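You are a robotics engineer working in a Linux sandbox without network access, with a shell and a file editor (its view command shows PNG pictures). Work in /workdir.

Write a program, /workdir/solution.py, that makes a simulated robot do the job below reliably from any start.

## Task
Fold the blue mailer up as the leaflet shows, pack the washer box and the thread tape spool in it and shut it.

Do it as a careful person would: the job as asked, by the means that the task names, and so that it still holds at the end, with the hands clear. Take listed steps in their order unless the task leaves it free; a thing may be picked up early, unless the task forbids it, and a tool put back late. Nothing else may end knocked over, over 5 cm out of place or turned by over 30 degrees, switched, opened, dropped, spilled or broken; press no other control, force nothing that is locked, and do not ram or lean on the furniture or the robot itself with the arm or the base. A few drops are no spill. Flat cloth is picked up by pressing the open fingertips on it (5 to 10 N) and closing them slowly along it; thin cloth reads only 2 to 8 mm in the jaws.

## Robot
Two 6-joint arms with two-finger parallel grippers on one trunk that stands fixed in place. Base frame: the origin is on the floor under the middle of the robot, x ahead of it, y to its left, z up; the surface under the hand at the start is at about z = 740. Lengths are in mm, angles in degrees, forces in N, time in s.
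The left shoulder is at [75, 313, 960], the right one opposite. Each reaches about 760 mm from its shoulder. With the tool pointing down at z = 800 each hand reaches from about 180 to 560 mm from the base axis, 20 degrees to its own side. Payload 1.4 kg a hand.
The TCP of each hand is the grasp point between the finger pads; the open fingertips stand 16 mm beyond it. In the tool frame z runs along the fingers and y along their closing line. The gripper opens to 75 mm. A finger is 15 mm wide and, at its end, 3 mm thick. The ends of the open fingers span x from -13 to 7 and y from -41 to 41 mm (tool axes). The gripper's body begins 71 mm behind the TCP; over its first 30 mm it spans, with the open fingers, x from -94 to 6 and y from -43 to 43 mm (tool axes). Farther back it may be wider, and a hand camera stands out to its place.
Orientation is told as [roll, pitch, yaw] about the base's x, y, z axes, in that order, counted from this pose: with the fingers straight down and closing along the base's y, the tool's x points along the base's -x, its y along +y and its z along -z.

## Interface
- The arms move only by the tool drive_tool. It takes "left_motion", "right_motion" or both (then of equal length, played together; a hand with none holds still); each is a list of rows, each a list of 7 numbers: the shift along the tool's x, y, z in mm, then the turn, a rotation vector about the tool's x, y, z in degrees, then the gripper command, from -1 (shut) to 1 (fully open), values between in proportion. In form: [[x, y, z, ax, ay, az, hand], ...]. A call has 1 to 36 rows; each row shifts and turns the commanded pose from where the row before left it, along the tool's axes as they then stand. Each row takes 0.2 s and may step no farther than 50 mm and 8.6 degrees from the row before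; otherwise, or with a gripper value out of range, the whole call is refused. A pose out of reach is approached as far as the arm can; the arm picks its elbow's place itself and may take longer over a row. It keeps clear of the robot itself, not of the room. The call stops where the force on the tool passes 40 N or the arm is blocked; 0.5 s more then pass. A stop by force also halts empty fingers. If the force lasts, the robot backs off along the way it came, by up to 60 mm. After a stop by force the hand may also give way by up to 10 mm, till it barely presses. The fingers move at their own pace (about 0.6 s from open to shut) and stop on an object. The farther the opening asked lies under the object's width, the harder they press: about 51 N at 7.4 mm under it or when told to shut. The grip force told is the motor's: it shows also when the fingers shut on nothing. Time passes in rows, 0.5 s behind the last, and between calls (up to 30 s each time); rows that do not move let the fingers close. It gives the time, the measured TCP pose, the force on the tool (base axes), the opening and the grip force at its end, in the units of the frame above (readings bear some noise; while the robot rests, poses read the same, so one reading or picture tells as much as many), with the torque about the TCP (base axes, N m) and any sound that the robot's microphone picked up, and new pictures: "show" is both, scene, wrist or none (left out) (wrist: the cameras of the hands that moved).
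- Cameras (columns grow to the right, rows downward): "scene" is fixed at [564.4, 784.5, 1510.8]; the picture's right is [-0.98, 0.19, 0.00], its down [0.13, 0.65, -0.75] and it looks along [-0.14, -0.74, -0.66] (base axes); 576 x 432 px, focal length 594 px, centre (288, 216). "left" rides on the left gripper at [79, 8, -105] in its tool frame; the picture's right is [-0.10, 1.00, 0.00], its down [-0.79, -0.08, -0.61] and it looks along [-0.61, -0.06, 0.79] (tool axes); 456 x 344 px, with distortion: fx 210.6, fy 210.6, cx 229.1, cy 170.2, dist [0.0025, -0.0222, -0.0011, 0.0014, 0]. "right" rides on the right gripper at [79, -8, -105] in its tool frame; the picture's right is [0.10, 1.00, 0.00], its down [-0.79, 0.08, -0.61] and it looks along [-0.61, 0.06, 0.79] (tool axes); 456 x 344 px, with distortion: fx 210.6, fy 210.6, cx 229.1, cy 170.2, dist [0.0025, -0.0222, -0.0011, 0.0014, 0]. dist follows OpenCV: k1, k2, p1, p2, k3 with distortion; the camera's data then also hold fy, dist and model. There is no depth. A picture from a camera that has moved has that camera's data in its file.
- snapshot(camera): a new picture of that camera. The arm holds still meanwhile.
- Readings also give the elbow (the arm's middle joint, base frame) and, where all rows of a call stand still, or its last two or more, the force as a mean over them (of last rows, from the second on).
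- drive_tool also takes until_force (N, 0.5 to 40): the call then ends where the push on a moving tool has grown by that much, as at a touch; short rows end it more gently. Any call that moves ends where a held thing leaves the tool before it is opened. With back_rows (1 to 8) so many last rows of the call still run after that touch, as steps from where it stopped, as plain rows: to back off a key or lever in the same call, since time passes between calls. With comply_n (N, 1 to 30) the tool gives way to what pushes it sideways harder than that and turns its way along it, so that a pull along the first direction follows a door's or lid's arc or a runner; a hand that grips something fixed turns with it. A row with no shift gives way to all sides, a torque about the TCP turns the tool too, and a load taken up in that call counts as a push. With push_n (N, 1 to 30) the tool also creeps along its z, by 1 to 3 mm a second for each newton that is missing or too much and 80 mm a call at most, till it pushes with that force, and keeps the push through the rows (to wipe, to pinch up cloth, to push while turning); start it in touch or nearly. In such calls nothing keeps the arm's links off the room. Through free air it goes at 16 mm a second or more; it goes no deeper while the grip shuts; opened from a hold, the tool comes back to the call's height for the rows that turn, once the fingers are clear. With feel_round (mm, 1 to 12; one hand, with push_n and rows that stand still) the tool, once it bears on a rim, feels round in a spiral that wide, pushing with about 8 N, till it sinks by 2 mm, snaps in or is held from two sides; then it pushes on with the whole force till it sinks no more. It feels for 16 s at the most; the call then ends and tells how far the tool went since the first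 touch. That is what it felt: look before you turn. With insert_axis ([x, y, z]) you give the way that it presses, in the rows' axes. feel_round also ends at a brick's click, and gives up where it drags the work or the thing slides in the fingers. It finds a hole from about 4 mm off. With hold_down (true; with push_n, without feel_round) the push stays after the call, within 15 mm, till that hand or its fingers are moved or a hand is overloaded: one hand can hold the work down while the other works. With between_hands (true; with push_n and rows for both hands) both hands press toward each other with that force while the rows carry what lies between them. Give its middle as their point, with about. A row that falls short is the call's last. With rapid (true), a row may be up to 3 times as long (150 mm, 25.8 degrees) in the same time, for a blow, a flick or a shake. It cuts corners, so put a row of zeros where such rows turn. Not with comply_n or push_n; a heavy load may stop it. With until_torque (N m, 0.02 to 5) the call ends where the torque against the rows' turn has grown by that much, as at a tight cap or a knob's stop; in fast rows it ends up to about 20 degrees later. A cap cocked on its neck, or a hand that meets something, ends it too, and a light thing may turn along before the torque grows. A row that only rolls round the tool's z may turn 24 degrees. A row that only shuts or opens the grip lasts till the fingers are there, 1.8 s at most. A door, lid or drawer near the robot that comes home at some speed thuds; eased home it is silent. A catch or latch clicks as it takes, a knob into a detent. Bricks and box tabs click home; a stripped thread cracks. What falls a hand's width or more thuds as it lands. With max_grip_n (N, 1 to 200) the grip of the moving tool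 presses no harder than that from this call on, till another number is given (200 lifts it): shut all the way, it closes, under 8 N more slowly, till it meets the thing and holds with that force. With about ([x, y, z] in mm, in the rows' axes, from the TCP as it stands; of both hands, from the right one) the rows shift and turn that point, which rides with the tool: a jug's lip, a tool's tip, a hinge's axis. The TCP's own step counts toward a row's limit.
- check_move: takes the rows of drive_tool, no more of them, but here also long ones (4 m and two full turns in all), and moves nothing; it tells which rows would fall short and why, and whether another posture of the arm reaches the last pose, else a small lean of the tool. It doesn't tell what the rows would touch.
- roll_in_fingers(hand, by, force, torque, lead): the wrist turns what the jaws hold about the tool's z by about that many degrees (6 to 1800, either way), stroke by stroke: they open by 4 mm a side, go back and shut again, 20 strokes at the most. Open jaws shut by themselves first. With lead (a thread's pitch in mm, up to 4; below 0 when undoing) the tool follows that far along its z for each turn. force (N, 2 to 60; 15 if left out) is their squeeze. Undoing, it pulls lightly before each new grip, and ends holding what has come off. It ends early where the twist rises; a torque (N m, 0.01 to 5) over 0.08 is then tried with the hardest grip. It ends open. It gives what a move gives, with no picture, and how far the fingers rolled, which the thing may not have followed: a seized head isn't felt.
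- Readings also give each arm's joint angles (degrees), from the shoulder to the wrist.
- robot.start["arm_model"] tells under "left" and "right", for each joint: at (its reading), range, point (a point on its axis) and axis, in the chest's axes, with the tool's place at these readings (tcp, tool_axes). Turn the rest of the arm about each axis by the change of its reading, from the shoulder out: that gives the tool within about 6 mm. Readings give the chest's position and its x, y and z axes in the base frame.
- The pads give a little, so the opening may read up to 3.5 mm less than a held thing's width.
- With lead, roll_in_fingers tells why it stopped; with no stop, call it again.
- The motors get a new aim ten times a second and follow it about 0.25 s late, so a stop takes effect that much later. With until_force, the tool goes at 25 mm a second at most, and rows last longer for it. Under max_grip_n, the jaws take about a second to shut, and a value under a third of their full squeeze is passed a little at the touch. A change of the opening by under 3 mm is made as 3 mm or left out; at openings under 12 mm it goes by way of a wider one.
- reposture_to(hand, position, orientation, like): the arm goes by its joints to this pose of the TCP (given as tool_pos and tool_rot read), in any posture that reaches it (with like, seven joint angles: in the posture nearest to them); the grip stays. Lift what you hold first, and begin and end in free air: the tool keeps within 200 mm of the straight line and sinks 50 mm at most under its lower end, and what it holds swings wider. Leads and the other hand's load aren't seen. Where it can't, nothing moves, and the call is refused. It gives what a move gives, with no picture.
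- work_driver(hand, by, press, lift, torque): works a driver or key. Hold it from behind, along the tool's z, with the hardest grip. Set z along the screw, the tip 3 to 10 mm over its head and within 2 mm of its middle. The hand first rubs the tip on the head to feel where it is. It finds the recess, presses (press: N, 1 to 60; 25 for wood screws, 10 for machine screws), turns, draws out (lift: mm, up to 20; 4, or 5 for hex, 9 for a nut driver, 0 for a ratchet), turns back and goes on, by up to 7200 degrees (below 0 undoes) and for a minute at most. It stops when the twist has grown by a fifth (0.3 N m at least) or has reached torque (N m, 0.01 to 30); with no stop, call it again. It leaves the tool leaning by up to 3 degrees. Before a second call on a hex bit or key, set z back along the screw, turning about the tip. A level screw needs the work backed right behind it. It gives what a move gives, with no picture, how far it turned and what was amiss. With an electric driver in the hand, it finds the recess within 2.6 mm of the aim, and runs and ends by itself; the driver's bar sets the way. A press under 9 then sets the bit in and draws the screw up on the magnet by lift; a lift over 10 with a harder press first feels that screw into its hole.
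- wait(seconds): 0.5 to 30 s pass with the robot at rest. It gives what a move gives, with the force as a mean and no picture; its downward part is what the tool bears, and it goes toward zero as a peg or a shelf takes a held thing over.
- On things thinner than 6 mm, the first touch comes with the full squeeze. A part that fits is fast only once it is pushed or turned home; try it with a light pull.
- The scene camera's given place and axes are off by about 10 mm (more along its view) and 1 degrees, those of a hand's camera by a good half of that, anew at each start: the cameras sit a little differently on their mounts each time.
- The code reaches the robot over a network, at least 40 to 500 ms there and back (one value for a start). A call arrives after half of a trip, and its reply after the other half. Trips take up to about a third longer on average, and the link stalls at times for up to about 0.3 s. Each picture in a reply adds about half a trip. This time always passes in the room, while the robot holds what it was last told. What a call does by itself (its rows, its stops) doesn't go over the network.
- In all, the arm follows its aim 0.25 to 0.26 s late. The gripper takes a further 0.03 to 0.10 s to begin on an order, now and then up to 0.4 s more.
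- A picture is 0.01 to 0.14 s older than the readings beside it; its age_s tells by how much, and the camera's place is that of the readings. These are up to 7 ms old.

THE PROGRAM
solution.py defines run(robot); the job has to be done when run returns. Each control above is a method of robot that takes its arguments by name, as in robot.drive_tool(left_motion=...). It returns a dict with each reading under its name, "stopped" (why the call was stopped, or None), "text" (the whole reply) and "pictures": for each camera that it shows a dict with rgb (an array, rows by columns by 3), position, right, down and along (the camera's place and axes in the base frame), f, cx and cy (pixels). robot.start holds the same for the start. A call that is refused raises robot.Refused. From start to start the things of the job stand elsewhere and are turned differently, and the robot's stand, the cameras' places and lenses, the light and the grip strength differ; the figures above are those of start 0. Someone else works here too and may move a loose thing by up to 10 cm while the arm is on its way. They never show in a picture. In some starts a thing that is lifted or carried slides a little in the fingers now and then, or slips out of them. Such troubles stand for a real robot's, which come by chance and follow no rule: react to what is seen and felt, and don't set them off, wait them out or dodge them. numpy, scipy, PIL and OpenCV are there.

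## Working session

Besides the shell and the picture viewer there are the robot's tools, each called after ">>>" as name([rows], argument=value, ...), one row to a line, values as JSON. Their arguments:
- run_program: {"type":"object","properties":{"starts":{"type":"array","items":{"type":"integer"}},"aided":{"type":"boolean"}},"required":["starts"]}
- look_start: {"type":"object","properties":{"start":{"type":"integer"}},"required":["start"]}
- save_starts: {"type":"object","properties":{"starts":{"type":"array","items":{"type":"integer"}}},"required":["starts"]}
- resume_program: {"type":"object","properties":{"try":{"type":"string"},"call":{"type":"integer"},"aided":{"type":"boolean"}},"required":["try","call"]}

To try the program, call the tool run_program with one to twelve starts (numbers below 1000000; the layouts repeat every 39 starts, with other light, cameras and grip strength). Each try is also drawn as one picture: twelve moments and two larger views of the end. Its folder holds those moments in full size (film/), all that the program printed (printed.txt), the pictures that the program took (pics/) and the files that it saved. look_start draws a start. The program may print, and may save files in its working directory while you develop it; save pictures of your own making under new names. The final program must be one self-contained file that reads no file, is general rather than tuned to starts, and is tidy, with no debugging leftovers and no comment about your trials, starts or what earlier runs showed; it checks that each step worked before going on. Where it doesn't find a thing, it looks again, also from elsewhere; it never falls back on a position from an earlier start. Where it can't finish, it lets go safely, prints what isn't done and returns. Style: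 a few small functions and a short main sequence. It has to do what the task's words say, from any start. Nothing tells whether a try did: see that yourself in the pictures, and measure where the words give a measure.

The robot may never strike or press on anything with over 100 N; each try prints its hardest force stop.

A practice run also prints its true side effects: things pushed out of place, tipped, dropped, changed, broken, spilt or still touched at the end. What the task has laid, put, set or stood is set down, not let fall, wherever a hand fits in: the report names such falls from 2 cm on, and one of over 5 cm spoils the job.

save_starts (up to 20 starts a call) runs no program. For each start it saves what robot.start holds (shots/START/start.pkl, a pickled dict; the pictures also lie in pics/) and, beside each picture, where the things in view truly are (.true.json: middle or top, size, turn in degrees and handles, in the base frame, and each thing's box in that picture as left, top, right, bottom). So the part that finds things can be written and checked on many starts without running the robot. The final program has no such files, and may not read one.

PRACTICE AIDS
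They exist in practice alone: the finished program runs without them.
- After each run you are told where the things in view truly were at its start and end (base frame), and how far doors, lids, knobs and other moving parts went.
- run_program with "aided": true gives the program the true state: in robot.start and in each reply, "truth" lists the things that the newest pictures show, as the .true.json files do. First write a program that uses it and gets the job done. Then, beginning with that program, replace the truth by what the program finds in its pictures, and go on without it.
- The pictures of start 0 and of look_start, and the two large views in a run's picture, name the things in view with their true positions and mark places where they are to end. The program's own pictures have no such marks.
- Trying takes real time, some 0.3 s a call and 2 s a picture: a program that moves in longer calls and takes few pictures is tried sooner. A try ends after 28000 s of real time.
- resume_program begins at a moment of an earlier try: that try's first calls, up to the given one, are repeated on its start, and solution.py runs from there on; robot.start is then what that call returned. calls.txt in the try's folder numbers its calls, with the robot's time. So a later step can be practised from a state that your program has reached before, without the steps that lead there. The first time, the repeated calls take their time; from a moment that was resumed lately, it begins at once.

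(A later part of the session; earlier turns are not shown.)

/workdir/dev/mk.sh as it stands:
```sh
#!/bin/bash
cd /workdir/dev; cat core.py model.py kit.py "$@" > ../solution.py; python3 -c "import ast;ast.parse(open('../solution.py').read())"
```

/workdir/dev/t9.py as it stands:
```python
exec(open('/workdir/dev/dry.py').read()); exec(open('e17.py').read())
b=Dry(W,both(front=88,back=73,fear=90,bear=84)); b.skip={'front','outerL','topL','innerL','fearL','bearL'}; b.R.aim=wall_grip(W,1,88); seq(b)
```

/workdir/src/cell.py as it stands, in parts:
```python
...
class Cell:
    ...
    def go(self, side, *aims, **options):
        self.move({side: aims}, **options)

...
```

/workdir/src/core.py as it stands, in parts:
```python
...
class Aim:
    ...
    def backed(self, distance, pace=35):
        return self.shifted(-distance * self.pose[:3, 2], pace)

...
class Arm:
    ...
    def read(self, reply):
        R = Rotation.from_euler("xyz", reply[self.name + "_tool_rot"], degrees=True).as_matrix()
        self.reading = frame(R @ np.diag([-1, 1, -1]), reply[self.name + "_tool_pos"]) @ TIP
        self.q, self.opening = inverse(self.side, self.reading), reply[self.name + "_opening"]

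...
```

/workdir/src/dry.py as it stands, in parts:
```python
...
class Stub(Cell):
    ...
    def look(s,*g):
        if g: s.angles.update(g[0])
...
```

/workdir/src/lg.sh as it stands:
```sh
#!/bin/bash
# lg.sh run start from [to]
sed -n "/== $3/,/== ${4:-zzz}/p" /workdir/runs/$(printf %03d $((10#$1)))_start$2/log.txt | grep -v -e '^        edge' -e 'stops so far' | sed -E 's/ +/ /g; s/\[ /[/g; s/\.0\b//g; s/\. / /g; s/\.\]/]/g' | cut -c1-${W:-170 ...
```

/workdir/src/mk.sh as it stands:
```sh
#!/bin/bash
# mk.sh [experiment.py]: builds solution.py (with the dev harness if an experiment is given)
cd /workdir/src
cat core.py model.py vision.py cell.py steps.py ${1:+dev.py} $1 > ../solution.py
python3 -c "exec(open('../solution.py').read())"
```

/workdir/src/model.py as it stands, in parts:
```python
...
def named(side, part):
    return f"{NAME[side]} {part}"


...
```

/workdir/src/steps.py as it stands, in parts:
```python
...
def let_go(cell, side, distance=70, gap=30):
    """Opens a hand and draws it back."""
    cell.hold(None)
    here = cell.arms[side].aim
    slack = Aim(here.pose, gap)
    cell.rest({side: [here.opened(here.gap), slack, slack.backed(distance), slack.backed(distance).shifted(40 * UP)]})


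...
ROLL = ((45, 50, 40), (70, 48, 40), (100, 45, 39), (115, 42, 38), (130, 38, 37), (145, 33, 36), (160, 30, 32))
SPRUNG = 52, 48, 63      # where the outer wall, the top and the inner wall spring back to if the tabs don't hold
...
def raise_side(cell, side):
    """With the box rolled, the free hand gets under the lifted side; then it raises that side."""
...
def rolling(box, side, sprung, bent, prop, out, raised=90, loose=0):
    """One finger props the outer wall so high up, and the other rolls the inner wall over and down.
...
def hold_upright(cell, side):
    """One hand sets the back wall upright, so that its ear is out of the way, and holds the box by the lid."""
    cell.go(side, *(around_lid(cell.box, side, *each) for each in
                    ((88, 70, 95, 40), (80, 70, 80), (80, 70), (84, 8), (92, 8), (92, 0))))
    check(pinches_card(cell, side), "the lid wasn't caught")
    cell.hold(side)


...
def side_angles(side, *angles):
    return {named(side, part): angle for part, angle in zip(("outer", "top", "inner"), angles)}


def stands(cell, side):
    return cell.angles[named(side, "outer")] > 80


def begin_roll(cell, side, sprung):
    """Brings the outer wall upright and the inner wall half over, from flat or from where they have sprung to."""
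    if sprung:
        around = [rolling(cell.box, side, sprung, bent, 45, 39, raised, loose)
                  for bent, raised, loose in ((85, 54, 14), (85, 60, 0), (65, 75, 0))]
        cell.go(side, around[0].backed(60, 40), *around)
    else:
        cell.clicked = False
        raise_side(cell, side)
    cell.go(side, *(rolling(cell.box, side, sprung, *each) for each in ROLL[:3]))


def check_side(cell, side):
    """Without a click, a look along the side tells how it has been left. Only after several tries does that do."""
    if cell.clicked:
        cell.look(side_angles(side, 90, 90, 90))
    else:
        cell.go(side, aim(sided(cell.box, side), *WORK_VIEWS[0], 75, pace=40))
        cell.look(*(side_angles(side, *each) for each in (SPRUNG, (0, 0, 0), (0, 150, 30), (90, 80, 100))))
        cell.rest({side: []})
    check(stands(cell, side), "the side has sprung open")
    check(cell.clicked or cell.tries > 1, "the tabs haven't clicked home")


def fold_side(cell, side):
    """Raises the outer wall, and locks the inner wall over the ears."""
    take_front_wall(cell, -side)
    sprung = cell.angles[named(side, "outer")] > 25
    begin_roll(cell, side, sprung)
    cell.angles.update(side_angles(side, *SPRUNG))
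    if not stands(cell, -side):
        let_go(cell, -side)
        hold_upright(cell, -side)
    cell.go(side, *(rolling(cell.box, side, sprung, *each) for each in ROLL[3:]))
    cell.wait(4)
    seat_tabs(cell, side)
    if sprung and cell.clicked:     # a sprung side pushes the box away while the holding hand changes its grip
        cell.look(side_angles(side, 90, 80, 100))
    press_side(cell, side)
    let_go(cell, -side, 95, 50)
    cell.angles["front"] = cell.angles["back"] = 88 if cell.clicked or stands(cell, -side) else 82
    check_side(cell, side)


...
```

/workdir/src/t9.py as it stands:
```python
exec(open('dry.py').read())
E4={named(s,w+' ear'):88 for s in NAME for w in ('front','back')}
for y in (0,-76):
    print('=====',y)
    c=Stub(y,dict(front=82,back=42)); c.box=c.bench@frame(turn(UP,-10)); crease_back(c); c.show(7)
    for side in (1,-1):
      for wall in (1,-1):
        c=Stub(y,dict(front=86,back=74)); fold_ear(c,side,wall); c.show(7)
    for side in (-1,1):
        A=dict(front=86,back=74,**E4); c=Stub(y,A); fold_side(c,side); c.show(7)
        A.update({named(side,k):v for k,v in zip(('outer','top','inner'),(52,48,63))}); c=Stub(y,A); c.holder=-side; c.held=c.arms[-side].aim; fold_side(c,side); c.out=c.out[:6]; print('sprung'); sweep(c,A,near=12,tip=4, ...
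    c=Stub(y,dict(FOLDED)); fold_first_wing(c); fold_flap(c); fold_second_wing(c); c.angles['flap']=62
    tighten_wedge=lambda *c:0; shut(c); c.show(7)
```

>>> run_program(starts=[252,6,309,265,322], aided=true)

```text
start 252: the program ran to its end; ended at 455 s after 146 calls; force stops 0; side effects: none; picture: runs/099_start252/film.png
truly, at the start (base frame, mm): blue mailer middle [421.0, -96.0, 741.0], turned -135.0 degrees; washer box middle [581.0, 189.0, 749.0], turned 152.0 degrees; blue mailer inside top [424.0, -99.0, 743.0], turned -135.0 degrees; thread tape spool middle [665.0, 78.0, 748.0], turned 45.0 degrees; blue mailer right front ear middle [287.0, -115.0, 741.0], turned to -0.0 degrees (shut 90.0, open 0.0); blue mailer right outer wall middle [338.0, -179.0, 741.0], turned to -0.0 degrees (shut 90.0, open 0.0); blue mailer right wall top middle [315.0, -202.0, 741.0], turned to 0.0 degrees (shut 90.0, open 0.0); blue mailer left front ear middle [440.0, 39.0, 741.0], turned to -0.0 degrees (shut 90.0, open 0.0); blue mailer right inner wall middle [293.0, -224.0, 741.0], turned to 0.0 degrees (shut 90.0, open 0.0); blue mailer front wall middle [363.0, -37.0, 741.0], turned to 0.0 degrees (shut 90.0, open 0.0); blue mailer right back ear middle [402.0, -230.0, 741.0], turned to 0.0 degrees (shut 90.0, open 0.0); blue mailer back wall middle [480.0, -155.0, 741.0], turned to -0.0 degrees (shut 90.0, open 0.0); blue mailer left wall top middle [527.0, 10.0, 741.0], turned to 0.0 degrees (shut 90.0, open 0.0); blue mailer left outer wall middle [504.0, -13.0, 741.0], turned to -0.0 degrees (shut 90.0, open 0.0); blue mailer left inner wall middle [550.0, 33.0, 741.0], turned to 0.0 degrees (shut 90.0, open 0.0); blue mailer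 right lid wing middle [468.0, -282.0, 741.0], turned to 0.0 degrees (shut 90.0, open 0.0)
truly, at the end (base frame, mm): blue mailer middle [394.0, -19.0, 741.0], turned -92.0 degrees; washer box middle [581.0, 189.0, 749.0], turned 152.0 degrees; blue mailer inside top [398.0, -19.0, 743.0], turned -92.0 degrees; thread tape spool middle [678.0, 199.0, 748.0], turned 56.0 degrees; blue mailer right lid wing middle [446.0, -119.0, 853.0], turned to -1.0 degrees (shut 90.0, open 0.0); blue mailer left lid wing middle [452.0, 77.0, 853.0], turned to 0.2 degrees (shut 90.0, open 0.0); blue mailer right wall top middle [391.0, -104.0, 799.0], turned to 93.2 degrees (shut 90.0, open 0.0); blue mailer left wall top middle [397.0, 66.0, 800.0], turned to 81.5 degrees (shut 90.0, open 0.0); blue mailer right outer wall middle [391.0, -107.0, 771.0], turned to 89.5 degrees (shut 90.0, open 0.0); blue mailer left outer wall middle [397.0, 70.0, 771.0], turned to 89.6 degrees (shut 90.0, open 0.0); blue mailer right inner wall middle [391.0, -100.0, 771.0], turned to 86.1 degrees (shut 90.0, open 0.0); blue mailer left inner wall middle [397.0, 62.0, 772.0], turned to 97.7 degrees (shut 90.0, open 0.0); blue mailer tuck flap middle [450.0, -21.0, 930.0], turned to -1.2 degrees (shut 90.0, open 0.0); blue mailer lid middle [449.0, -21.0, 852.0], turned to 0.2 degrees (shut 90.0, open 0.0); blue mailer front wall middle [340.0, -17.0, 770.0], turned to 89.0 degrees (shut 90.0, open 0.0); blue mailer back wall middle [448.0, -21.0, 771.0], turned to 89.4 degrees (shut 90.0, open 0.0)
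truly, parts that move: blue mailer right front ear turns from 90 (shut) to 0 (open) degrees: -0 at the start, -4 to 156.2 on the way, 89.5 at the end; blue mailer right outer wall turns from 90 (shut) to 0 (open) degrees: -0 at the start, -0.5 to 90.4 on the way, 89.5 at the end; blue mailer right wall top turns from 90 (shut) to 0 (open) degrees: 0 at the start, -0.1 to 99.3 on the way, 93.2 at the end; blue mailer left front ear turns from 90 (shut) to 0 (open) degrees: -0 at the start, -4 to 146 on the way, 89.5 at the end; blue mailer right inner wall turns from 90 (shut) to 0 (open) degrees: 0 at the start, 0 to 98.8 on the way, 86.1 at the end; blue mailer front wall turns from 90 (shut) to 0 (open) degrees: 0 at the start, 0 to 137.7 on the way, 89 at the end; blue mailer right back ear turns from 90 (shut) to 0 (open) degrees: 0 at the start, -3.5 to 153.9 on the way, 89.5 at the end; blue mailer back wall turns from 90 (shut) to 0 (open) degrees: -0 at the start, -0 to 137.3 on the way, 89.4 at the end
MODE 2
TROUBLE fold_side the side has sprung open

start 6: the program ran to its end; ended at 649 s after 188 calls; force stops 0; side effects: none; picture: runs/099_start6/film.png
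truly, at the start (base frame, mm): blue mailer middle [299.0, -219.0, 741.0], turned -46.0 degrees; washer box middle [492.0, 168.0, 749.0], turned 30.0 degrees; blue mailer inside top [302.0, -216.0, 743.0], turned -46.0 degrees; thread tape spool middle [506.0, 47.0, 748.0], turned 63.0 degrees; blue mailer back wall middle [359.0, -162.0, 741.0], turned to -0.0 degrees (shut 90.0, open 0.0); blue mailer right outer wall middle [380.0, -304.0, 741.0], turned to -0.0 degrees (shut 90.0, open 0.0); blue mailer front wall middle [239.0, -277.0, 741.0], turned to 0.0 degrees (shut 90.0, open 0.0); blue mailer right back ear middle [433.0, -241.0, 741.0], turned to 0.0 degrees (shut 90.0, open 0.0); blue mailer right wall top middle [403.0, -327.0, 741.0], turned to 0.0 degrees (shut 90.0, open 0.0); blue mailer right front ear middle [315.0, -354.0, 741.0], turned to -0.0 degrees (shut 90.0, open 0.0); blue mailer left outer wall middle [217.0, -135.0, 741.0], turned to -0.0 degrees (shut 90.0, open 0.0); blue mailer left back ear middle [282.0, -84.0, 741.0], turned to 0.0 degrees (shut 90.0, open 0.0); blue mailer lid middle [417.0, -105.0, 741.0], turned to -0.0 degrees (shut 90.0, open 0.0); blue mailer right lid wing middle [486.0, -176.0, 741.0], turned to 0.0 degrees (shut 90.0, open 0.0); blue mailer right inner wall middle [425.0, -350.0, 741.0], turned to 0.0 degrees (shut 90.0, open 0.0); blue mailer left front ear middle [165.0, -198.0, 741.0], turned to -0.0 degrees (shut 90.0, open 0.0)
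truly, at the end (base frame, mm): blue mailer middle [394.0, 13.0, 741.0], turned -89.0 degrees; blue mailer inside top [398.0, 13.0, 743.0], turned -89.0 degrees; thread tape spool middle [620.0, 220.0, 748.0], turned 133.0 degrees; blue mailer right lid wing middle [451.0, -84.0, 853.0], turned to -0.7 degrees (shut 90.0, open 0.0); blue mailer left lid wing middle [446.0, 112.0, 853.0], turned to 0.3 degrees (shut 90.0, open 0.0); blue mailer right wall top middle [396.0, -72.0, 799.0], turned to 93.0 degrees (shut 90.0, open 0.0); blue mailer left wall top middle [392.0, 98.0, 800.0], turned to 82.8 degrees (shut 90.0, open 0.0); blue mailer right outer wall middle [396.0, -76.0, 771.0], turned to 89.5 degrees (shut 90.0, open 0.0); blue mailer left outer wall middle [392.0, 101.0, 771.0], turned to 89.5 degrees (shut 90.0, open 0.0); blue mailer right inner wall middle [396.0, -69.0, 771.0], turned to 86.3 degrees (shut 90.0, open 0.0); blue mailer left inner wall middle [392.0, 94.0, 772.0], turned to 96.4 degrees (shut 90.0, open 0.0); blue mailer tuck flap middle [449.0, 14.0, 930.0], turned to -1.3 degrees (shut 90.0, open 0.0); blue mailer lid middle [449.0, 14.0, 852.0], turned to 0.6 degrees (shut 90.0, open 0.0); blue mailer front wall middle [340.0, 11.0, 770.0], turned to 89.4 degrees (shut 90.0, open 0.0); blue mailer back wall middle [448.0, 14.0, 771.0], turned to 89.4 degrees (shut 90.0, open 0.0); leaflet middle [621.0, -348.0, 873.0], turned -120.0 degrees
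truly, parts that move: blue mailer back wall turns from 90 (shut) to 0 (open) degrees: -0 at the start, -0 to 137.3 on the way, 89.4 at the end; blue mailer right outer wall turns from 90 (shut) to 0 (open) degrees: -0 at the start, -0 to 90.4 on the way, 89.5 at the end; blue mailer front wall turns from 90 (shut) to 0 (open) degrees: 0 at the start, 0 to 137.8 on the way, 89.4 at the end; blue mailer right back ear turns from 90 (shut) to 0 (open) degrees: 0 at the start, -3.6 to 149.1 on the way, 89.5 at the end; blue mailer right wall top turns from 90 (shut) to 0 (open) degrees: 0 at the start, -0.2 to 99.1 on the way, 93 at the end; blue mailer right front ear turns from 90 (shut) to 0 (open) degrees: -0 at the start, -4.2 to 154.6 on the way, 89.5 at the end; blue mailer left outer wall turns from 90 (shut) to 0 (open) degrees: -0 at the start, -0 to 90.4 on the way, 89.5 at the end; blue mailer left back ear turns from 90 (shut) to 0 (open) degrees: 0 at the start, -1.2 to 146.2 on the way, 89.5 at the end
MODE 2
TROUBLE fold_side the side has sprung open
TROUBLE fold_side the side has sprung open

start 309: the program ran to its end; ended at 645 s after 207 calls; force stops 0; side effects: none; picture: runs/099_start309/film.png
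truly, at the start (base frame, mm): blue mailer middle [421.0, -81.0, 741.0], turned -70.0 degrees; washer box middle [493.0, 200.0, 749.0], turned 89.0 degrees; blue mailer inside top [425.0, -80.0, 743.0], turned -70.0 degrees; thread tape spool middle [637.0, 143.0, 748.0], turned 47.0 degrees; blue mailer right front ear middle [382.0, -211.0, 741.0], turned to -0.0 degrees (shut 90.0, open 0.0); blue mailer front wall middle [344.0, -109.0, 741.0], turned to 0.0 degrees (shut 90.0, open 0.0); blue mailer left inner wall middle [359.0, 90.0, 741.0], turned to 0.0 degrees (shut 90.0, open 0.0); blue mailer right outer wall middle [461.0, -191.0, 741.0], turned to -0.0 degrees (shut 90.0, open 0.0); blue mailer left wall top middle [370.0, 60.0, 741.0], turned to 0.0 degrees (shut 90.0, open 0.0); blue mailer right wall top middle [472.0, -222.0, 741.0], turned to 0.0 degrees (shut 90.0, open 0.0); blue mailer left outer wall middle [381.0, 30.0, 741.0], turned to -0.0 degrees (shut 90.0, open 0.0); blue mailer right inner wall middle [483.0, -252.0, 741.0], turned to 0.0 degrees (shut 90.0, open 0.0); blue mailer left back ear middle [461.0, 49.0, 741.0], turned to 0.0 degrees (shut 90.0, open 0.0); blue mailer left front ear middle [308.0, -7.0, 741.0], turned to -0.0 degrees (shut 90.0, open 0.0); blue mailer right back ear middle [535.0, -155.0, 741.0], turned to 0.0 degrees (shut 90.0, open 0.0); blue mailer back wall middle [499.0, -52.0, 741.0], turned to -0.0 degrees (shut 90.0, open 0.0)
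truly, at the end (base frame, mm): blue mailer middle [398.0, 5.0, 741.0], turned -90.0 degrees; washer box middle [576.0, 267.0, 749.0], turned 176.0 degrees; blue mailer inside top [402.0, 5.0, 743.0], turned -90.0 degrees; thread tape spool middle [672.0, 174.0, 748.0], turned 94.0 degrees; blue mailer right lid wing middle [455.0, -93.0, 853.0], turned to -0.5 degrees (shut 90.0, open 0.0); blue mailer left lid wing middle [454.0, 103.0, 853.0], turned to 0.1 degrees (shut 90.0, open 0.0); blue mailer left wall top middle [398.0, 90.0, 799.0], turned to 91.8 degrees (shut 90.0, open 0.0); blue mailer right wall top middle [399.0, -81.0, 799.0], turned to 92.9 degrees (shut 90.0, open 0.0); blue mailer left outer wall middle [398.0, 93.0, 771.0], turned to 89.5 degrees (shut 90.0, open 0.0); blue mailer right outer wall middle [399.0, -84.0, 771.0], turned to 89.5 degrees (shut 90.0, open 0.0); blue mailer left inner wall middle [398.0, 86.0, 771.0], turned to 87.5 degrees (shut 90.0, open 0.0); blue mailer right inner wall middle [399.0, -77.0, 771.0], turned to 86.4 degrees (shut 90.0, open 0.0); blue mailer tuck flap middle [457.0, 5.0, 930.0], turned to -1.0 degrees (shut 90.0, open 0.0); blue mailer lid middle [455.0, 5.0, 852.0], turned to -1.1 degrees (shut 90.0, open 0.0); blue mailer front wall middle [344.0, 4.0, 770.0], turned to 89.0 degrees (shut 90.0, open 0.0); blue mailer back wall middle [453.0, 5.0, 771.0], turned to 89.4 degrees (shut 90.0, open 0.0)
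truly, parts that move: blue mailer right front ear turns from 90 (shut) to 0 (open) degrees: -0 at the start, -4.8 to 155.9 on the way, 89.5 at the end; blue mailer front wall turns from 90 (shut) to 0 (open) degrees: 0 at the start, 0 to 138.2 on the way, 89 at the end; blue mailer left inner wall turns from 90 (shut) to 0 (open) degrees: 0 at the start, 0 to 109.4 on the way, 87.5 at the end; blue mailer right outer wall turns from 90 (shut) to 0 (open) degrees: -0 at the start, -0 to 90.4 on the way, 89.5 at the end; blue mailer left wall top turns from 90 (shut) to 0 (open) degrees: 0 at the start, -0.1 to 92.6 on the way, 91.8 at the end; blue mailer right wall top turns from 90 (shut) to 0 (open) degrees: 0 at the start, -0.1 to 98.5 on the way, 92.9 at the end; blue mailer left outer wall turns from 90 (shut) to 0 (open) degrees: -0 at the start, -1.2 to 90.5 on the way, 89.5 at the end; blue mailer right inner wall turns from 90 (shut) to 0 (open) degrees: 0 at the start, 0 to 108.5 on the way, 86.4 at the end
MODE 2
TROUBLE fold_side the side has sprung open
TROUBLE fold_side the lid wasn't caught
TROUBLE fold_side the lid wasn't caught
TROUBLE fold_side the side has sprung open

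start 265: the program ran to its end; ended at 582 s after 176 calls; force stops 0; side effects: none; picture: runs/099_start265/film.png
truly, at the start (base frame, mm): blue mailer middle [354.0, -127.0, 741.0], turned -173.0 degrees; washer box middle [492.0, 89.0, 749.0], turned 22.0 degrees; blue mailer inside top [355.0, -131.0, 743.0], turned -173.0 degrees; thread tape spool middle [602.0, -34.0, 748.0], turned 54.0 degrees; blue mailer back wall middle [364.0, -210.0, 741.0], turned to -0.0 degrees (shut 90.0, open 0.0); blue mailer right back ear middle [256.0, -221.0, 741.0], turned to 0.0 degrees (shut 90.0, open 0.0); blue mailer lid middle [374.0, -291.0, 741.0], turned to -0.0 degrees (shut 90.0, open 0.0); blue mailer right lid wing middle [276.0, -303.0, 741.0], turned to 0.0 degrees (shut 90.0, open 0.0); blue mailer right outer wall middle [237.0, -141.0, 741.0], turned to -0.0 degrees (shut 90.0, open 0.0); blue mailer right wall top middle [205.0, -145.0, 741.0], turned to 0.0 degrees (shut 90.0, open 0.0); blue mailer tuck flap middle [383.0, -368.0, 741.0], turned to -0.0 degrees (shut 90.0, open 0.0); blue mailer left back ear middle [472.0, -195.0, 741.0], turned to 0.0 degrees (shut 90.0, open 0.0); blue mailer left lid wing middle [471.0, -279.0, 741.0], turned to 0.0 degrees (shut 90.0, open 0.0); blue mailer right inner wall middle [174.0, -149.0, 741.0], turned to 0.0 degrees (shut 90.0, open 0.0); blue mailer front wall middle [344.0, -45.0, 741.0], turned to 0.0 degrees (shut 90.0, open 0.0); blue mailer right front ear middle [237.0, -59.0, 741.0], turned to -0.0 degrees (shut 90.0, open 0.0)
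truly, at the end (base frame, mm): blue mailer middle [395.0, -20.0, 741.0], turned -92.0 degrees; washer box middle [593.0, 220.0, 749.0], turned -9.0 degrees; blue mailer inside top [399.0, -20.0, 743.0], turned -92.0 degrees; thread tape spool middle [638.0, 121.0, 748.0], turned 58.0 degrees; blue mailer left lid wing middle [453.0, 76.0, 853.0], turned to 0.4 degrees (shut 90.0, open 0.0); blue mailer right lid wing middle [445.0, -120.0, 853.0], turned to -0.4 degrees (shut 90.0, open 0.0); blue mailer left wall top middle [398.0, 66.0, 799.0], turned to 92.5 degrees (shut 90.0, open 0.0); blue mailer right wall top middle [391.0, -105.0, 799.0], turned to 93.1 degrees (shut 90.0, open 0.0); blue mailer left outer wall middle [398.0, 69.0, 771.0], turned to 89.5 degrees (shut 90.0, open 0.0); blue mailer right outer wall middle [391.0, -108.0, 771.0], turned to 89.5 degrees (shut 90.0, open 0.0); blue mailer left inner wall middle [398.0, 62.0, 771.0], turned to 86.8 degrees (shut 90.0, open 0.0); blue mailer right inner wall middle [391.0, -101.0, 771.0], turned to 86.2 degrees (shut 90.0, open 0.0); blue mailer tuck flap middle [450.0, -22.0, 930.0], turned to -1.3 degrees (shut 90.0, open 0.0); blue mailer lid middle [449.0, -22.0, 852.0], turned to -0.4 degrees (shut 90.0, open 0.0); blue mailer front wall middle [340.0, -17.0, 770.0], turned to 89.0 degrees (shut 90.0, open 0.0); blue mailer back wall middle [449.0, -22.0, 771.0], turned to 90.0 degrees (shut 90.0, open 0.0)
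truly, parts that move: blue mailer back wall turns from 90 (shut) to 0 (open) degrees: -0 at the start, -0 to 137.5 on the way, 90 at the end; blue mailer right back ear turns from 90 (shut) to 0 (open) degrees: 0 at the start, -3.8 to 154 on the way, 89.5 at the end; blue mailer lid turns from 90 (shut) to 0 (open) degrees: -0 at the start, -0.9 to 2.2 on the way, -0.4 at the end; blue mailer right lid wing turns from 90 (shut) to 0 (open) degrees: 0 at the start, -2 to 0.6 on the way, -0.4 at the end; blue mailer right outer wall turns from 90 (shut) to 0 (open) degrees: -0 at the start, -0.8 to 90.5 on the way, 89.5 at the end; blue mailer right wall top turns from 90 (shut) to 0 (open) degrees: 0 at the start, 0 to 99.3 on the way, 93.1 at the end; blue mailer tuck flap turns from 90 (shut) to 0 (open) degrees: -0 at the start, -1.4 to 0.3 on the way, -1.3 at the end; blue mailer left back ear turns from 90 (shut) to 0 (open) degrees: 0 at the start, -1.2 to 155.6 on the way, 89.5 at the end
MODE 2
TROUBLE fold_side the side has sprung open
TROUBLE fold_side the side has sprung open

start 322: the program ran to its end; ended at 480 s after 157 calls; force stops 0; side effects: none; picture: runs/099_start322/film.png
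truly, at the start (base frame, mm): blue mailer middle [355.0, -5.0, 741.0], turned -106.0 degrees; washer box middle [520.0, 244.0, 749.0], turned 136.0 degrees; blue mailer inside top [359.0, -6.0, 743.0], turned -106.0 degrees; thread tape spool middle [595.0, 122.0, 748.0], turned 8.0 degrees; blue mailer right outer wall middle [322.0, -117.0, 741.0], turned to -0.0 degrees (shut 90.0, open 0.0); blue mailer right wall top middle [313.0, -149.0, 741.0], turned to 0.0 degrees (shut 90.0, open 0.0); blue mailer left inner wall middle [406.0, 169.0, 741.0], turned to 0.0 degrees (shut 90.0, open 0.0); blue mailer right front ear middle [246.0, -86.0, 741.0], turned to -0.0 degrees (shut 90.0, open 0.0); blue mailer right inner wall middle [304.0, -179.0, 741.0], turned to 0.0 degrees (shut 90.0, open 0.0); blue mailer left wall top middle [397.0, 139.0, 741.0], turned to 0.0 degrees (shut 90.0, open 0.0); blue mailer left front ear middle [307.0, 123.0, 741.0], turned to -0.0 degrees (shut 90.0, open 0.0); blue mailer right back ear middle [403.0, -132.0, 741.0], turned to 0.0 degrees (shut 90.0, open 0.0); blue mailer left outer wall middle [388.0, 108.0, 741.0], turned to -0.0 degrees (shut 90.0, open 0.0); blue mailer front wall middle [276.0, 19.0, 741.0], turned to 0.0 degrees (shut 90.0, open 0.0); blue mailer back wall middle [435.0, -28.0, 741.0], turned to -0.0 degrees (shut 90.0, open 0.0); blue mailer left back ear middle [464.0, 76.0, 741.0], turned to 0.0 degrees (shut 90.0, open 0.0)
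truly, at the end (base frame, mm): blue mailer middle [394.0, 41.0, 741.0], turned -87.0 degrees; washer box middle [577.0, 294.0, 749.0], turned 179.0 degrees; blue mailer inside top [398.0, 41.0, 743.0], turned -87.0 degrees; thread tape spool middle [640.0, 216.0, 748.0], turned 20.0 degrees; blue mailer right lid wing middle [454.0, -54.0, 853.0], turned to -0.3 degrees (shut 90.0, open 0.0); blue mailer left lid wing middle [443.0, 142.0, 853.0], turned to -1.3 degrees (shut 90.0, open 0.0); blue mailer left wall top middle [389.0, 126.0, 799.0], turned to 92.7 degrees (shut 90.0, open 0.0); blue mailer right wall top middle [399.0, -44.0, 799.0], turned to 93.2 degrees (shut 90.0, open 0.0); blue mailer left outer wall middle [389.0, 130.0, 771.0], turned to 89.5 degrees (shut 90.0, open 0.0); blue mailer right outer wall middle [399.0, -47.0, 771.0], turned to 89.5 degrees (shut 90.0, open 0.0); blue mailer left inner wall middle [389.0, 122.0, 771.0], turned to 86.6 degrees (shut 90.0, open 0.0); blue mailer right inner wall middle [399.0, -40.0, 771.0], turned to 86.1 degrees (shut 90.0, open 0.0); blue mailer tuck flap middle [448.0, 44.0, 930.0], turned to -1.2 degrees (shut 90.0, open 0.0); blue mailer lid middle [448.0, 44.0, 852.0], turned to 0.8 degrees (shut 90.0, open 0.0); blue mailer front wall middle [340.0, 38.0, 770.0], turned to 89.4 degrees (shut 90.0, open 0.0); blue mailer back wall middle [448.0, 44.0, 771.0], turned to 89.4 degrees (shut 90.0, open 0.0)
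truly, parts that move: blue mailer right outer wall turns from 90 (shut) to 0 (open) degrees: -0 at the start, -0.1 to 90.4 on the way, 89.5 at the end; blue mailer right wall top turns from 90 (shut) to 0 (open) degrees: 0 at the start, -0.2 to 99 on the way, 93.2 at the end; blue mailer left inner wall turns from 90 (shut) to 0 (open) degrees: 0 at the start, 0 to 108 on the way, 86.6 at the end; blue mailer right front ear turns from 90 (shut) to 0 (open) degrees: -0 at the start, -4.1 to 152.3 on the way, 89.5 at the end; blue mailer right inner wall turns from 90 (shut) to 0 (open) degrees: 0 at the start, 0 to 98.8 on the way, 86.1 at the end; blue mailer left wall top turns from 90 (shut) to 0 (open) degrees: 0 at the start, -0.1 to 94.1 on the way, 92.7 at the end; blue mailer left front ear turns from 90 (shut) to 0 (open) degrees: -0 at the start, -4.1 to 151.2 on the way, 89.5 at the end; blue mailer right back ear turns from 90 (shut) to 0 (open) degrees: 0 at the start, -3.9 to 152.9 on the way, 89.5 at the end
MODE 2
TROUBLE fold_side the side has sprung open
```

```bash
cd /workdir/src; for s in 252 6 265; do echo "--- $s"; W=150 ./lg.sh 99 $s sideL sideR | tail -22; done; echo; W=150 ./lg.sh 99 309 sideL sideR | sed -n 17,75p
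```

```text
--- 252
 true [397, -20, 741] -94 t0 front=82? back=89? Rfe=91 Rbe=90 Lo=52 Lt=47 Li=64 Lfe=85 Lbe=89
 #106 take_front_wall:1137 t336 r p[43 -53 34] e[0.6 3.7 -1.6] o2.3
 LOOK 107 take_front_wall:1142 cpu 0.7 est [404.7 -16 -91.9] front=87 back=78 Ri=4 Rfe=94 Rbe=90 Lo=53 Lt=56 Li=58 Lfe=86 Lbe=85
 true [399, -16, 742] -92 t0 front=87 back=78 Rfe=91 Rbe=90 Lo=52? Lt=47 Li=64 Lfe=85 Lbe=89?
 #108 begin_roll:1291 t341 l p[-87 -1 67] e[0.6 -1.5 0.4] o56.1
 #109 begin_roll:1295 t344 l p[-65 3 56] e[2.4 2.3 3.9] o47.5
 #110 let_go:1107 t349 r p[192 -54 146] e[1.8 -1.1 -3.7] o75
 #111 hold_upright:1246 t355 r p[64 51 118] e[2 1.4 5 ] o2.1
 #112 fold_side:1319 t356 l p[-65 3 37] e[13.5 2.3 6.6] o19.5
 #114 seat_tabs:1257 t363 l p[-70 -3 7] e[-1.8 -2.5 2.8] o38.4
 #115 seat_tabs:1260 t365 l p[-72 -2 17] e[6.9 -4 -0.2] o9.4
 #116 work:796 t370 l p[-77 1 11] e[1.3 -6.8 -5.9] o21.8 | r p[64 53 118] e[-5.3 -4.5 4.3] o2.1
 #117 seat_tabs:1260 t372 l p[-73 6 17] e[5 -2.6 -0.2] o8.8
 #118 work:796 t376 l p[-77 2 12] e[1.1 -5.8 -5.2] o21.8 | r p[64 53 119] e[-5.3 -4.2 5.2] o2.1
 #119 work:796 t378 l p[-80 4 92] e[1.7 -1.3 0.6] o59.8 | r p[63 52 118] e[-3.9 -2.8 4.6] o2.1
 TEXT 120 heard: click, click
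 #120 press_side:1273 t384 l p[-68 -17 56] e[-5.3 -11.2 -5.3] o0
 #122 press_side:1275 t392 l p[-187 -51 151] e[-0.5 -0.6 0.7] o75
 #123 let_go:1107 t398 r p[192 -48 153] e[-1.5 2.4 2.7] o75
 LOOK 125 check_side:1301 cpu 1.5 est [398.1 -25.7 -92 ] front=88 back=88 Ri=4 Rfe=95 Rbe=92 Lo=90 Lt=94 Li=87 Lfe=88 Lbe=88
 true [393, -26, 741] -92 t0 front=88? back=89? Rfe=91 Rbe=90 Lo=90 Lt=82 Li=98 Lfe=90 Lbe=90
== sideR (call 123)
--- 6
 true [393, 7, 741] -89 t0 front=82? back=90? Rfe=91 Rbe=87 Lo=52 Lt=51 Li=64 Lfe=84 Lbe=86
 #128 take_front_wall:1137 t451 r p[40 -51 35] e[1.9 0.1 -1 ] o2.4
 LOOK 129 take_front_wall:1142 cpu 0.9 est [397.6 17.4 -88.3] front=88 back=79 Rt=4 Rfe=94 Rbe=85 Lo=52 Lt=54 Li=63 Lfe=87 Lbe=86
 true [394, 16, 741] -88 t0 front=88 back=78 Rfe=91 Rbe=87 Lo=52? Lt=51 Li=64 Lfe=85 Lbe=86?
 #130 begin_roll:1291 t457 l p[-85 -2 69] e[2.6 -1.5 2.5] o54.7
 #131 begin_roll:1295 t460 l p[-64 2 56] e[3.1 2.3 4.2] o47.9
 #132 let_go:1107 t466 r p[191 -49 150] e[0.6 -0.7 0.4] o75.1
 #133 hold_upright:1246 t472 r p[65 52 112] e[2.5 2.1 -1.2] o2
 #134 fold_side:1319 t474 l p[-64 1 35] e[14.8 -0 4 ] o22.1
 #136 seat_tabs:1257 t481 l p[-67 -1 6] e[0.7 -1.3 1.8] o39.1
 #137 seat_tabs:1260 t484 l p[-72 -1 17] e[7.5 -4.1 1.2] o8.5
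 TEXT 138 heard: click, click
 #138 work:796 t488 l p[-77 2 15] e[2.2 -5.8 -1.2] o22.4 | r p[64 53 113] e[-3.9 -4.3 -0.6] o2
 #139 work:796 t490 l p[-79 4 93] e[1.9 -2.5 2.2] o59.5 | r p[64 52 113] e[-3.6 -3.6 -0.5] o2
 LOOK 140 fold_side:1323 cpu 0.8 est [367.5 19.4 -95 ] front=81 back=79 flap=8 Rt=4 Rfe=94 Rbe=91 Lo=96 Lt=83 Li=106 Lfe=87 Lbe=88
 true [385, 7, 742] -88 t1 front=88? back=89 Rfe=91 Rbe=87 Lo=90 Lt=81 Li=98 Lfe=90 Lbe=90
 #141 press_side:1273 t499 l p[-68 -15 56] e[-4.8 -9.6 -5.3] o0
 #143 press_side:1275 t507 l p[-182 -43 152] e[1 -1.7 2.2] o75.1
 #144 let_go:1107 t514 r p[193 6 150] e[-0.5 1 0.3] o75.1
 LOOK 146 check_side:1301 cpu 1.4 est [389.5 7.9 -88.5] front=88 back=89 flap=3 Rt=4 Rfe=94 Rbe=90 Lo=90 Lt=92 Li=88 Lfe=88 Lbe=89
 true [386, 6, 741] -89 t0 front=88? back=89? Rfe=91 Rbe=87 Lo=90 Lt=83 Li=96 Lfe=90 Lbe=90
== sideR (call 144)
--- 265
 true [393, -19, 741] -94 t0 front=83? back=89? Rfe=92 Rbe=90 Lo=52 Lt=51 Li=64 Lfe=86 Lbe=89
 #116 take_front_wall:1137 t392 r p[47 -51 36] e[-0.8 3 0.2] o2.6
 LOOK 117 take_front_wall:1142 cpu 0.8 est [402.8 -17.7 -92 ] front=87 back=78 Rt=4 Rfe=94 Rbe=91 Lo=52 Lt=58 Li=58 Lfe=89 Lbe=91
 true [395, -17, 742] -92 t0 front=88 back=78 Rfe=92 Rbe=90 Lo=52? Lt=51 Li=64 Lfe=86 Lbe=89?
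 #118 begin_roll:1291 t398 l p[-86 -3 66] e[1.7 -2.8 -1.1] o56.8
 #119 begin_roll:1295 t400 l p[-65 -2 54] e[4.4 -0.1 2.2] o48.1
 #120 let_go:1107 t405 r p[190 -49 150] e[-0.3 4.6 -0.1] o74.5
 #121 hold_upright:1246 t412 r p[65 48 113] e[3.5 -2.2 -0.4] o2
 #122 fold_side:1319 t413 l p[-63 -3 32] e[14.7 -5.2 1.2] o21.2
 #124 seat_tabs:1257 t420 l p[-67 -4 5] e[0.8 -4.4 1.2] o38.9
 #125 seat_tabs:1260 t423 l p[-70 -4 14] e[10 -6.2 -0.9] o8.4
 TEXT 126 heard: click, click
 #126 work:796 t427 l p[-76 0 9] e[2 -9.2 -6.6] o22.3 | r p[66 50 112] e[-3.6 -9.9 -1.7] o2
 #127 work:796 t429 l p[-80 3 90] e[0.3 -2.9 0 ] o59.4 | r p[66 48 112] e[-3 -8 -1.4] o2
 LOOK 128 fold_side:1323 cpu 0.9 est [366.5 -25.1 -93.3] front=88 back=78 lid=4 flap=3 Rt=4 Rfe=94 Rbe=93 Lo=89 Lt=73 Li=100 Lfe=89 Lbe=86
 true [383, -29, 744] -93 t1 front=88? back=90 Rfe=91 Rbe=90 Lo=90 Lt=81 Li=98 Lfe=90 Lbe=90
 #129 press_side:1273 t437 l p[-67 -20 50] e[-4.7 -14.8 -11.4] o0
 #131 press_side:1275 t446 l p[-195 -24 150] e[1.2 -1.1 0.2] o75.1
 #132 let_go:1107 t452 r p[184 -18 150] e[-0 -4.4 0.5] o75.1
 LOOK 134 check_side:1301 cpu 1.6 est [391.1 -25.8 -92.6] front=88 back=89 Rt=3 Rfe=95 Rbe=92 Lo=89 Lt=90 Li=89 Lfe=88 Lbe=88
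 true [382, -26, 742] -93 t0 front=88? back=90? Rfe=91 Rbe=90 Lo=90 Lt=93 Li=86 Lfe=90 Lbe=90
== sideR (call 132)

 #116 check_side:1303 t370 l p[-131 -41 111] e[-1.1 -1.3 1.1] o74.9
 LOOK 118 check_side:1304 cpu 2.3 est [404.8 -6.1 -90.7] front=82 back=81 Rfe=94 Rbe=89 Lo=52 Lt=59 Li=53 Lfe=89 Lbe=81
 true [406, -3, 741] -90 t0 front=82 back=89? Rfe=91 Rbe=90? Lo=52 Lt=47 Li=64 Lfe=87 Lbe=90
 #119 check_side:1305 t376 l p[-196 -57 149] e[-0.4 -0.2 -0.8] o74.9
TROUBLE fold_side the side has sprung open
 LOOK 121 attempt:1726 cpu 1.5 est [404.3 -6.4 -90.8] front=82 back=81 Rfe=94 Rbe=90 Lo=52 Lt=59 Li=53 Lfe=88 Lbe=81
 true [406, -3, 741] -90 t0 front=82? back=89? Rfe=91 Rbe=90 Lo=52 Lt=47 Li=64 Lfe=87 Lbe=90
 #122 take_front_wall:1137 t384 r p[41 -56 33] e[2.7 2.9 -2.2] o2.3
 LOOK 123 take_front_wall:1142 cpu 0.8 est [407.5 -4.7 -90.5] front=87 back=79 Rt=3 Ri=3 Rfe=94 Rbe=88 Lo=53 Lt=59 Li=53 Lfe=88 Lbe=81
 true [407, 0, 742] -90 t0 front=88 back=78 Rfe=91 Rbe=90 Lo=52? Lt=47 Li=64 Lfe=87 Lbe=90?
 #124 begin_roll:1291 t389 l p[-85 -1 68] e[2.1 -1.6 1.2] o54.8
 #125 begin_roll:1295 t392 l p[-66 1 56] e[2.7 1.4 3.5] o47.9
 #126 let_go:1107 t397 r p[186 -55 148] e[0.3 -0.5 -1.8] o74.9
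 #127 hold_upright:1246 t403 r p[64 52 112] e[2.4 1.7 -1.6] o32.7
TROUBLE fold_side the lid wasn't caught
 #128 get_clear:1717 t406 r p[121 53 184] e[2.4 3.9 0.1] o56.4
 #129 get_clear:1718 t410 r p[186 -54 151] e[0.6 1.1 1.2] o74.6
 #130 get_clear:1717 t412 l p[-84 -32 153] e[-0.9 0.5 2.7] o71.9
 #131 get_clear:1718 t414 l p[-194 -59 151] e[0.3 0.4 0.7] o74.9
 LOOK 133 attempt:1726 cpu 1.2 est [402.6 -28.6 -90.3] front=82 back=80 Rt=3 Rfe=94 Rbe=90 Lo=52 Lt=48 Li=63 Lfe=88 Lbe=80
 true [404, -24, 741] -90 t0 front=82? back=81? Rfe=91 Rbe=89 Lo=52 Lt=47 Li=64 Lfe=90 Lbe=85
 #134 take_front_wall:1137 t423 r p[19 -55 34] e[3.4 2.4 -1.9] o2.6
 LOOK 135 take_front_wall:1142 cpu 0.7 est [405.8 -4.5 -90.2] front=87 back=78 Rt=4 Ri=3 Rfe=94 Rbe=89 Rw=3 Lo=53 Lt=49 Li=63 Lfe=87 Lbe=80
 true [406, 1, 742] -90 t0 front=88 back=78 Rfe=91 Rbe=89 Lo=52? Lt=47 Li=64 Lfe=90 Lbe=85?
 #136 begin_roll:1291 t428 l p[-86 -1 67] e[0.5 -1.6 0.5] o56.8
 #137 begin_roll:1295 t430 l p[-66 2 55] e[1.4 2.6 3.3] o48.5
 #138 let_go:1107 t435 r p[186 -53 150] e[-0.1 1.5 -0.3] o74.9
 #139 hold_upright:1246 t441 r p[63 51 111] e[1.1 0.6 -2.7] o32.3
TROUBLE fold_side the lid wasn't caught
 #140 get_clear:1717 t444 r p[120 48 181] e[1.2 -0.8 -2.6] o56.4
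 #141 get_clear:1718 t447 r p[185 -55 150] e[-0.5 -0.4 0.1] o74.9
 #142 get_clear:1717 t450 l p[-82 -33 156] e[0.3 -0.3 5.3] o72.3
 #143 get_clear:1718 t452 l p[-195 -54 150] e[-1.2 2.5 -0.1] o74.9
 LOOK 145 attempt:1726 cpu 1.5 est [400.4 -26.6 -89.5] front=82 back=80 Rt=4 Rfe=94 Rbe=90 Lo=52 Lt=48 Li=63 Lfe=87 Lbe=80
 true [402, -22, 741] -89 t0 front=82? back=81? Rfe=91 Rbe=89 Lo=52 Lt=47 Li=64 Lfe=90 Lbe=85
 #146 take_front_wall:1137 t461 r p[19 -55 34] e[2.5 0.6 -1.8] o2.6
 LOOK 147 take_front_wall:1142 cpu 0.8 est [404.1 -4.1 -89.7] front=87 back=78 Rt=4 Ri=3 Rfe=94 Rbe=89 Rw=3 Lo=53 Lt=49 Li=64 Lfe=87 Lbe=80
 true [404, 1, 742] -89 t0 front=88 back=78 Rfe=91 Rbe=89 Lo=52? Lt=47 Li=64 Lfe=90 Lbe=85?
 #148 begin_roll:1291 t466 l p[-85 -5 68] e[2.2 -4.8 1.1] o57.1
 #149 begin_roll:1295 t469 l p[-65 -1 55] e[2.4 -0.6 2.4] o49.8
 #150 let_go:1107 t474 r p[187 -53 149] e[0.7 1.3 -0.5] o74.6
 #151 hold_upright:1246 t480 r p[64 49 109] e[2.4 -0.9 -4.2] o2.3
 #152 fold_side:1319 t481 l p[-65 -2 36] e[13.7 -2.5 5.7] o19.5
 #154 seat_tabs:1257 t488 l p[-67 -5 8] e[1 -4.7 3.6] o38.3
 #155 seat_tabs:1260 t490 l p[-72 -3 20] e[8 -5.7 2.1] o8.9
 #156 work:796 t495 l p[-78 -1 13] e[1.4 -12.1 -4.8] o22.1 | r p[65 51 110] e[-4.2 -10 -3.9] o2
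 #157 seat_tabs:1260 t497 l p[-73 3 18] e[5.7 -7.5 0.2] o9.9
 #158 work:796 t501 l p[-77 2 14] e[1.4 -9.2 -3.9] o22.1 | r p[65 51 110] e[-4.1 -9.7 -3.2] o2
 #159 work:796 t503 l p[-80 2 94] e[3.1 -4.6 1.1] o59.7 | r p[65 50 110] e[-2.4 -7 -3.5] o2
 TEXT 160 heard: click, click
 #160 press_side:1273 t509 l p[-66 -20 56] e[-3.1 -14.3 -4.6] o0
 #162 press_side:1275 t517 l p[-192 -50 152] e[-0.3 -3.4 2 ] o74.9
 #163 let_go:1107 t523 r p[188 -52 150] e[-0.9 -0.9 -0.3] o73.3
 LOOK 165 check_side:1301 cpu 1.5 est [392.2 -12.5 -90.4] front=88 back=88 Ri=3 Rfe=94 Rbe=91 Lo=90 Lt=99 Li=86 Lfe=88 Lbe=84
 true [393, -9, 741] -90 t0 front=88? back=88? Rfe=91 Rbe=89 Lo=90 Lt=93 Li=87 Lfe=89 Lbe=90
== sideR (call 163)
```

```bash
cd /workdir/src; cp ../tmp/bak98/steps.py steps.py
python3 - <<'E'
s=open('steps.py').read()
a=s.index("def begin_roll(cell, side, sprung):"); b=s.index("def check_side(cell, side):")
s=s[:a]+'''def begin_roll(cell, side, sprung):
    """Brings the outer wall upright and the inner wall half over, from flat or from where they have sprung to."""
    if sprung:
        cell.look({"back": 90})
        around = [rolling(cell.box, side, sprung, bent, 45, 39, raised, loose)
                  for bent, raised, loose in ((85, 54, 14), (85, 60, 0), (65, 75, 0))]
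        cell.go(side, around[0].backed(60, 40), *around)
    else:
        cell.clicked = False
        raise_side(cell, side)
    cell.go(side, *(rolling(cell.box, side, sprung, *each) for each in ROLL[:3]))
    cell.angles.update(side_angles(side, *SPRUNG))


'''+s[b:]
s=s.replace('''    sprung = cell.angles[named(side, "outer")] > 25
    begin_roll(cell, side, sprung)
    cell.angles.update(side_angles(side, *SPRUNG))
    if not stands(cell, -side):
        let_go(cell, -side)
        hold_upright(cell, -side)
''','''    sprung = cell.angles[named(side, "outer")] > 25
    if not sprung:
        begin_roll(cell, side, sprung)
    if not stands(cell, -side):
        let_go(cell, -side)
        hold_upright(cell, -side)
    if sprung:      # only now, since a sprung side would push the box away while no hand holds it
        begin_roll(cell, side, sprung)
''')
open('steps.py','w').write(s)
E
./mk.sh x13.py; python3 t9.py | tail -3
```

```text
   check_side:479 r [130. -40. 110.] [ 19.  -8. 143.  14.  95.  28.] 0
sprung
   tuck_flap:855 r [ -0. -31.  69.] [ 56.  23. 138. -19. 124. -44.] 7
```

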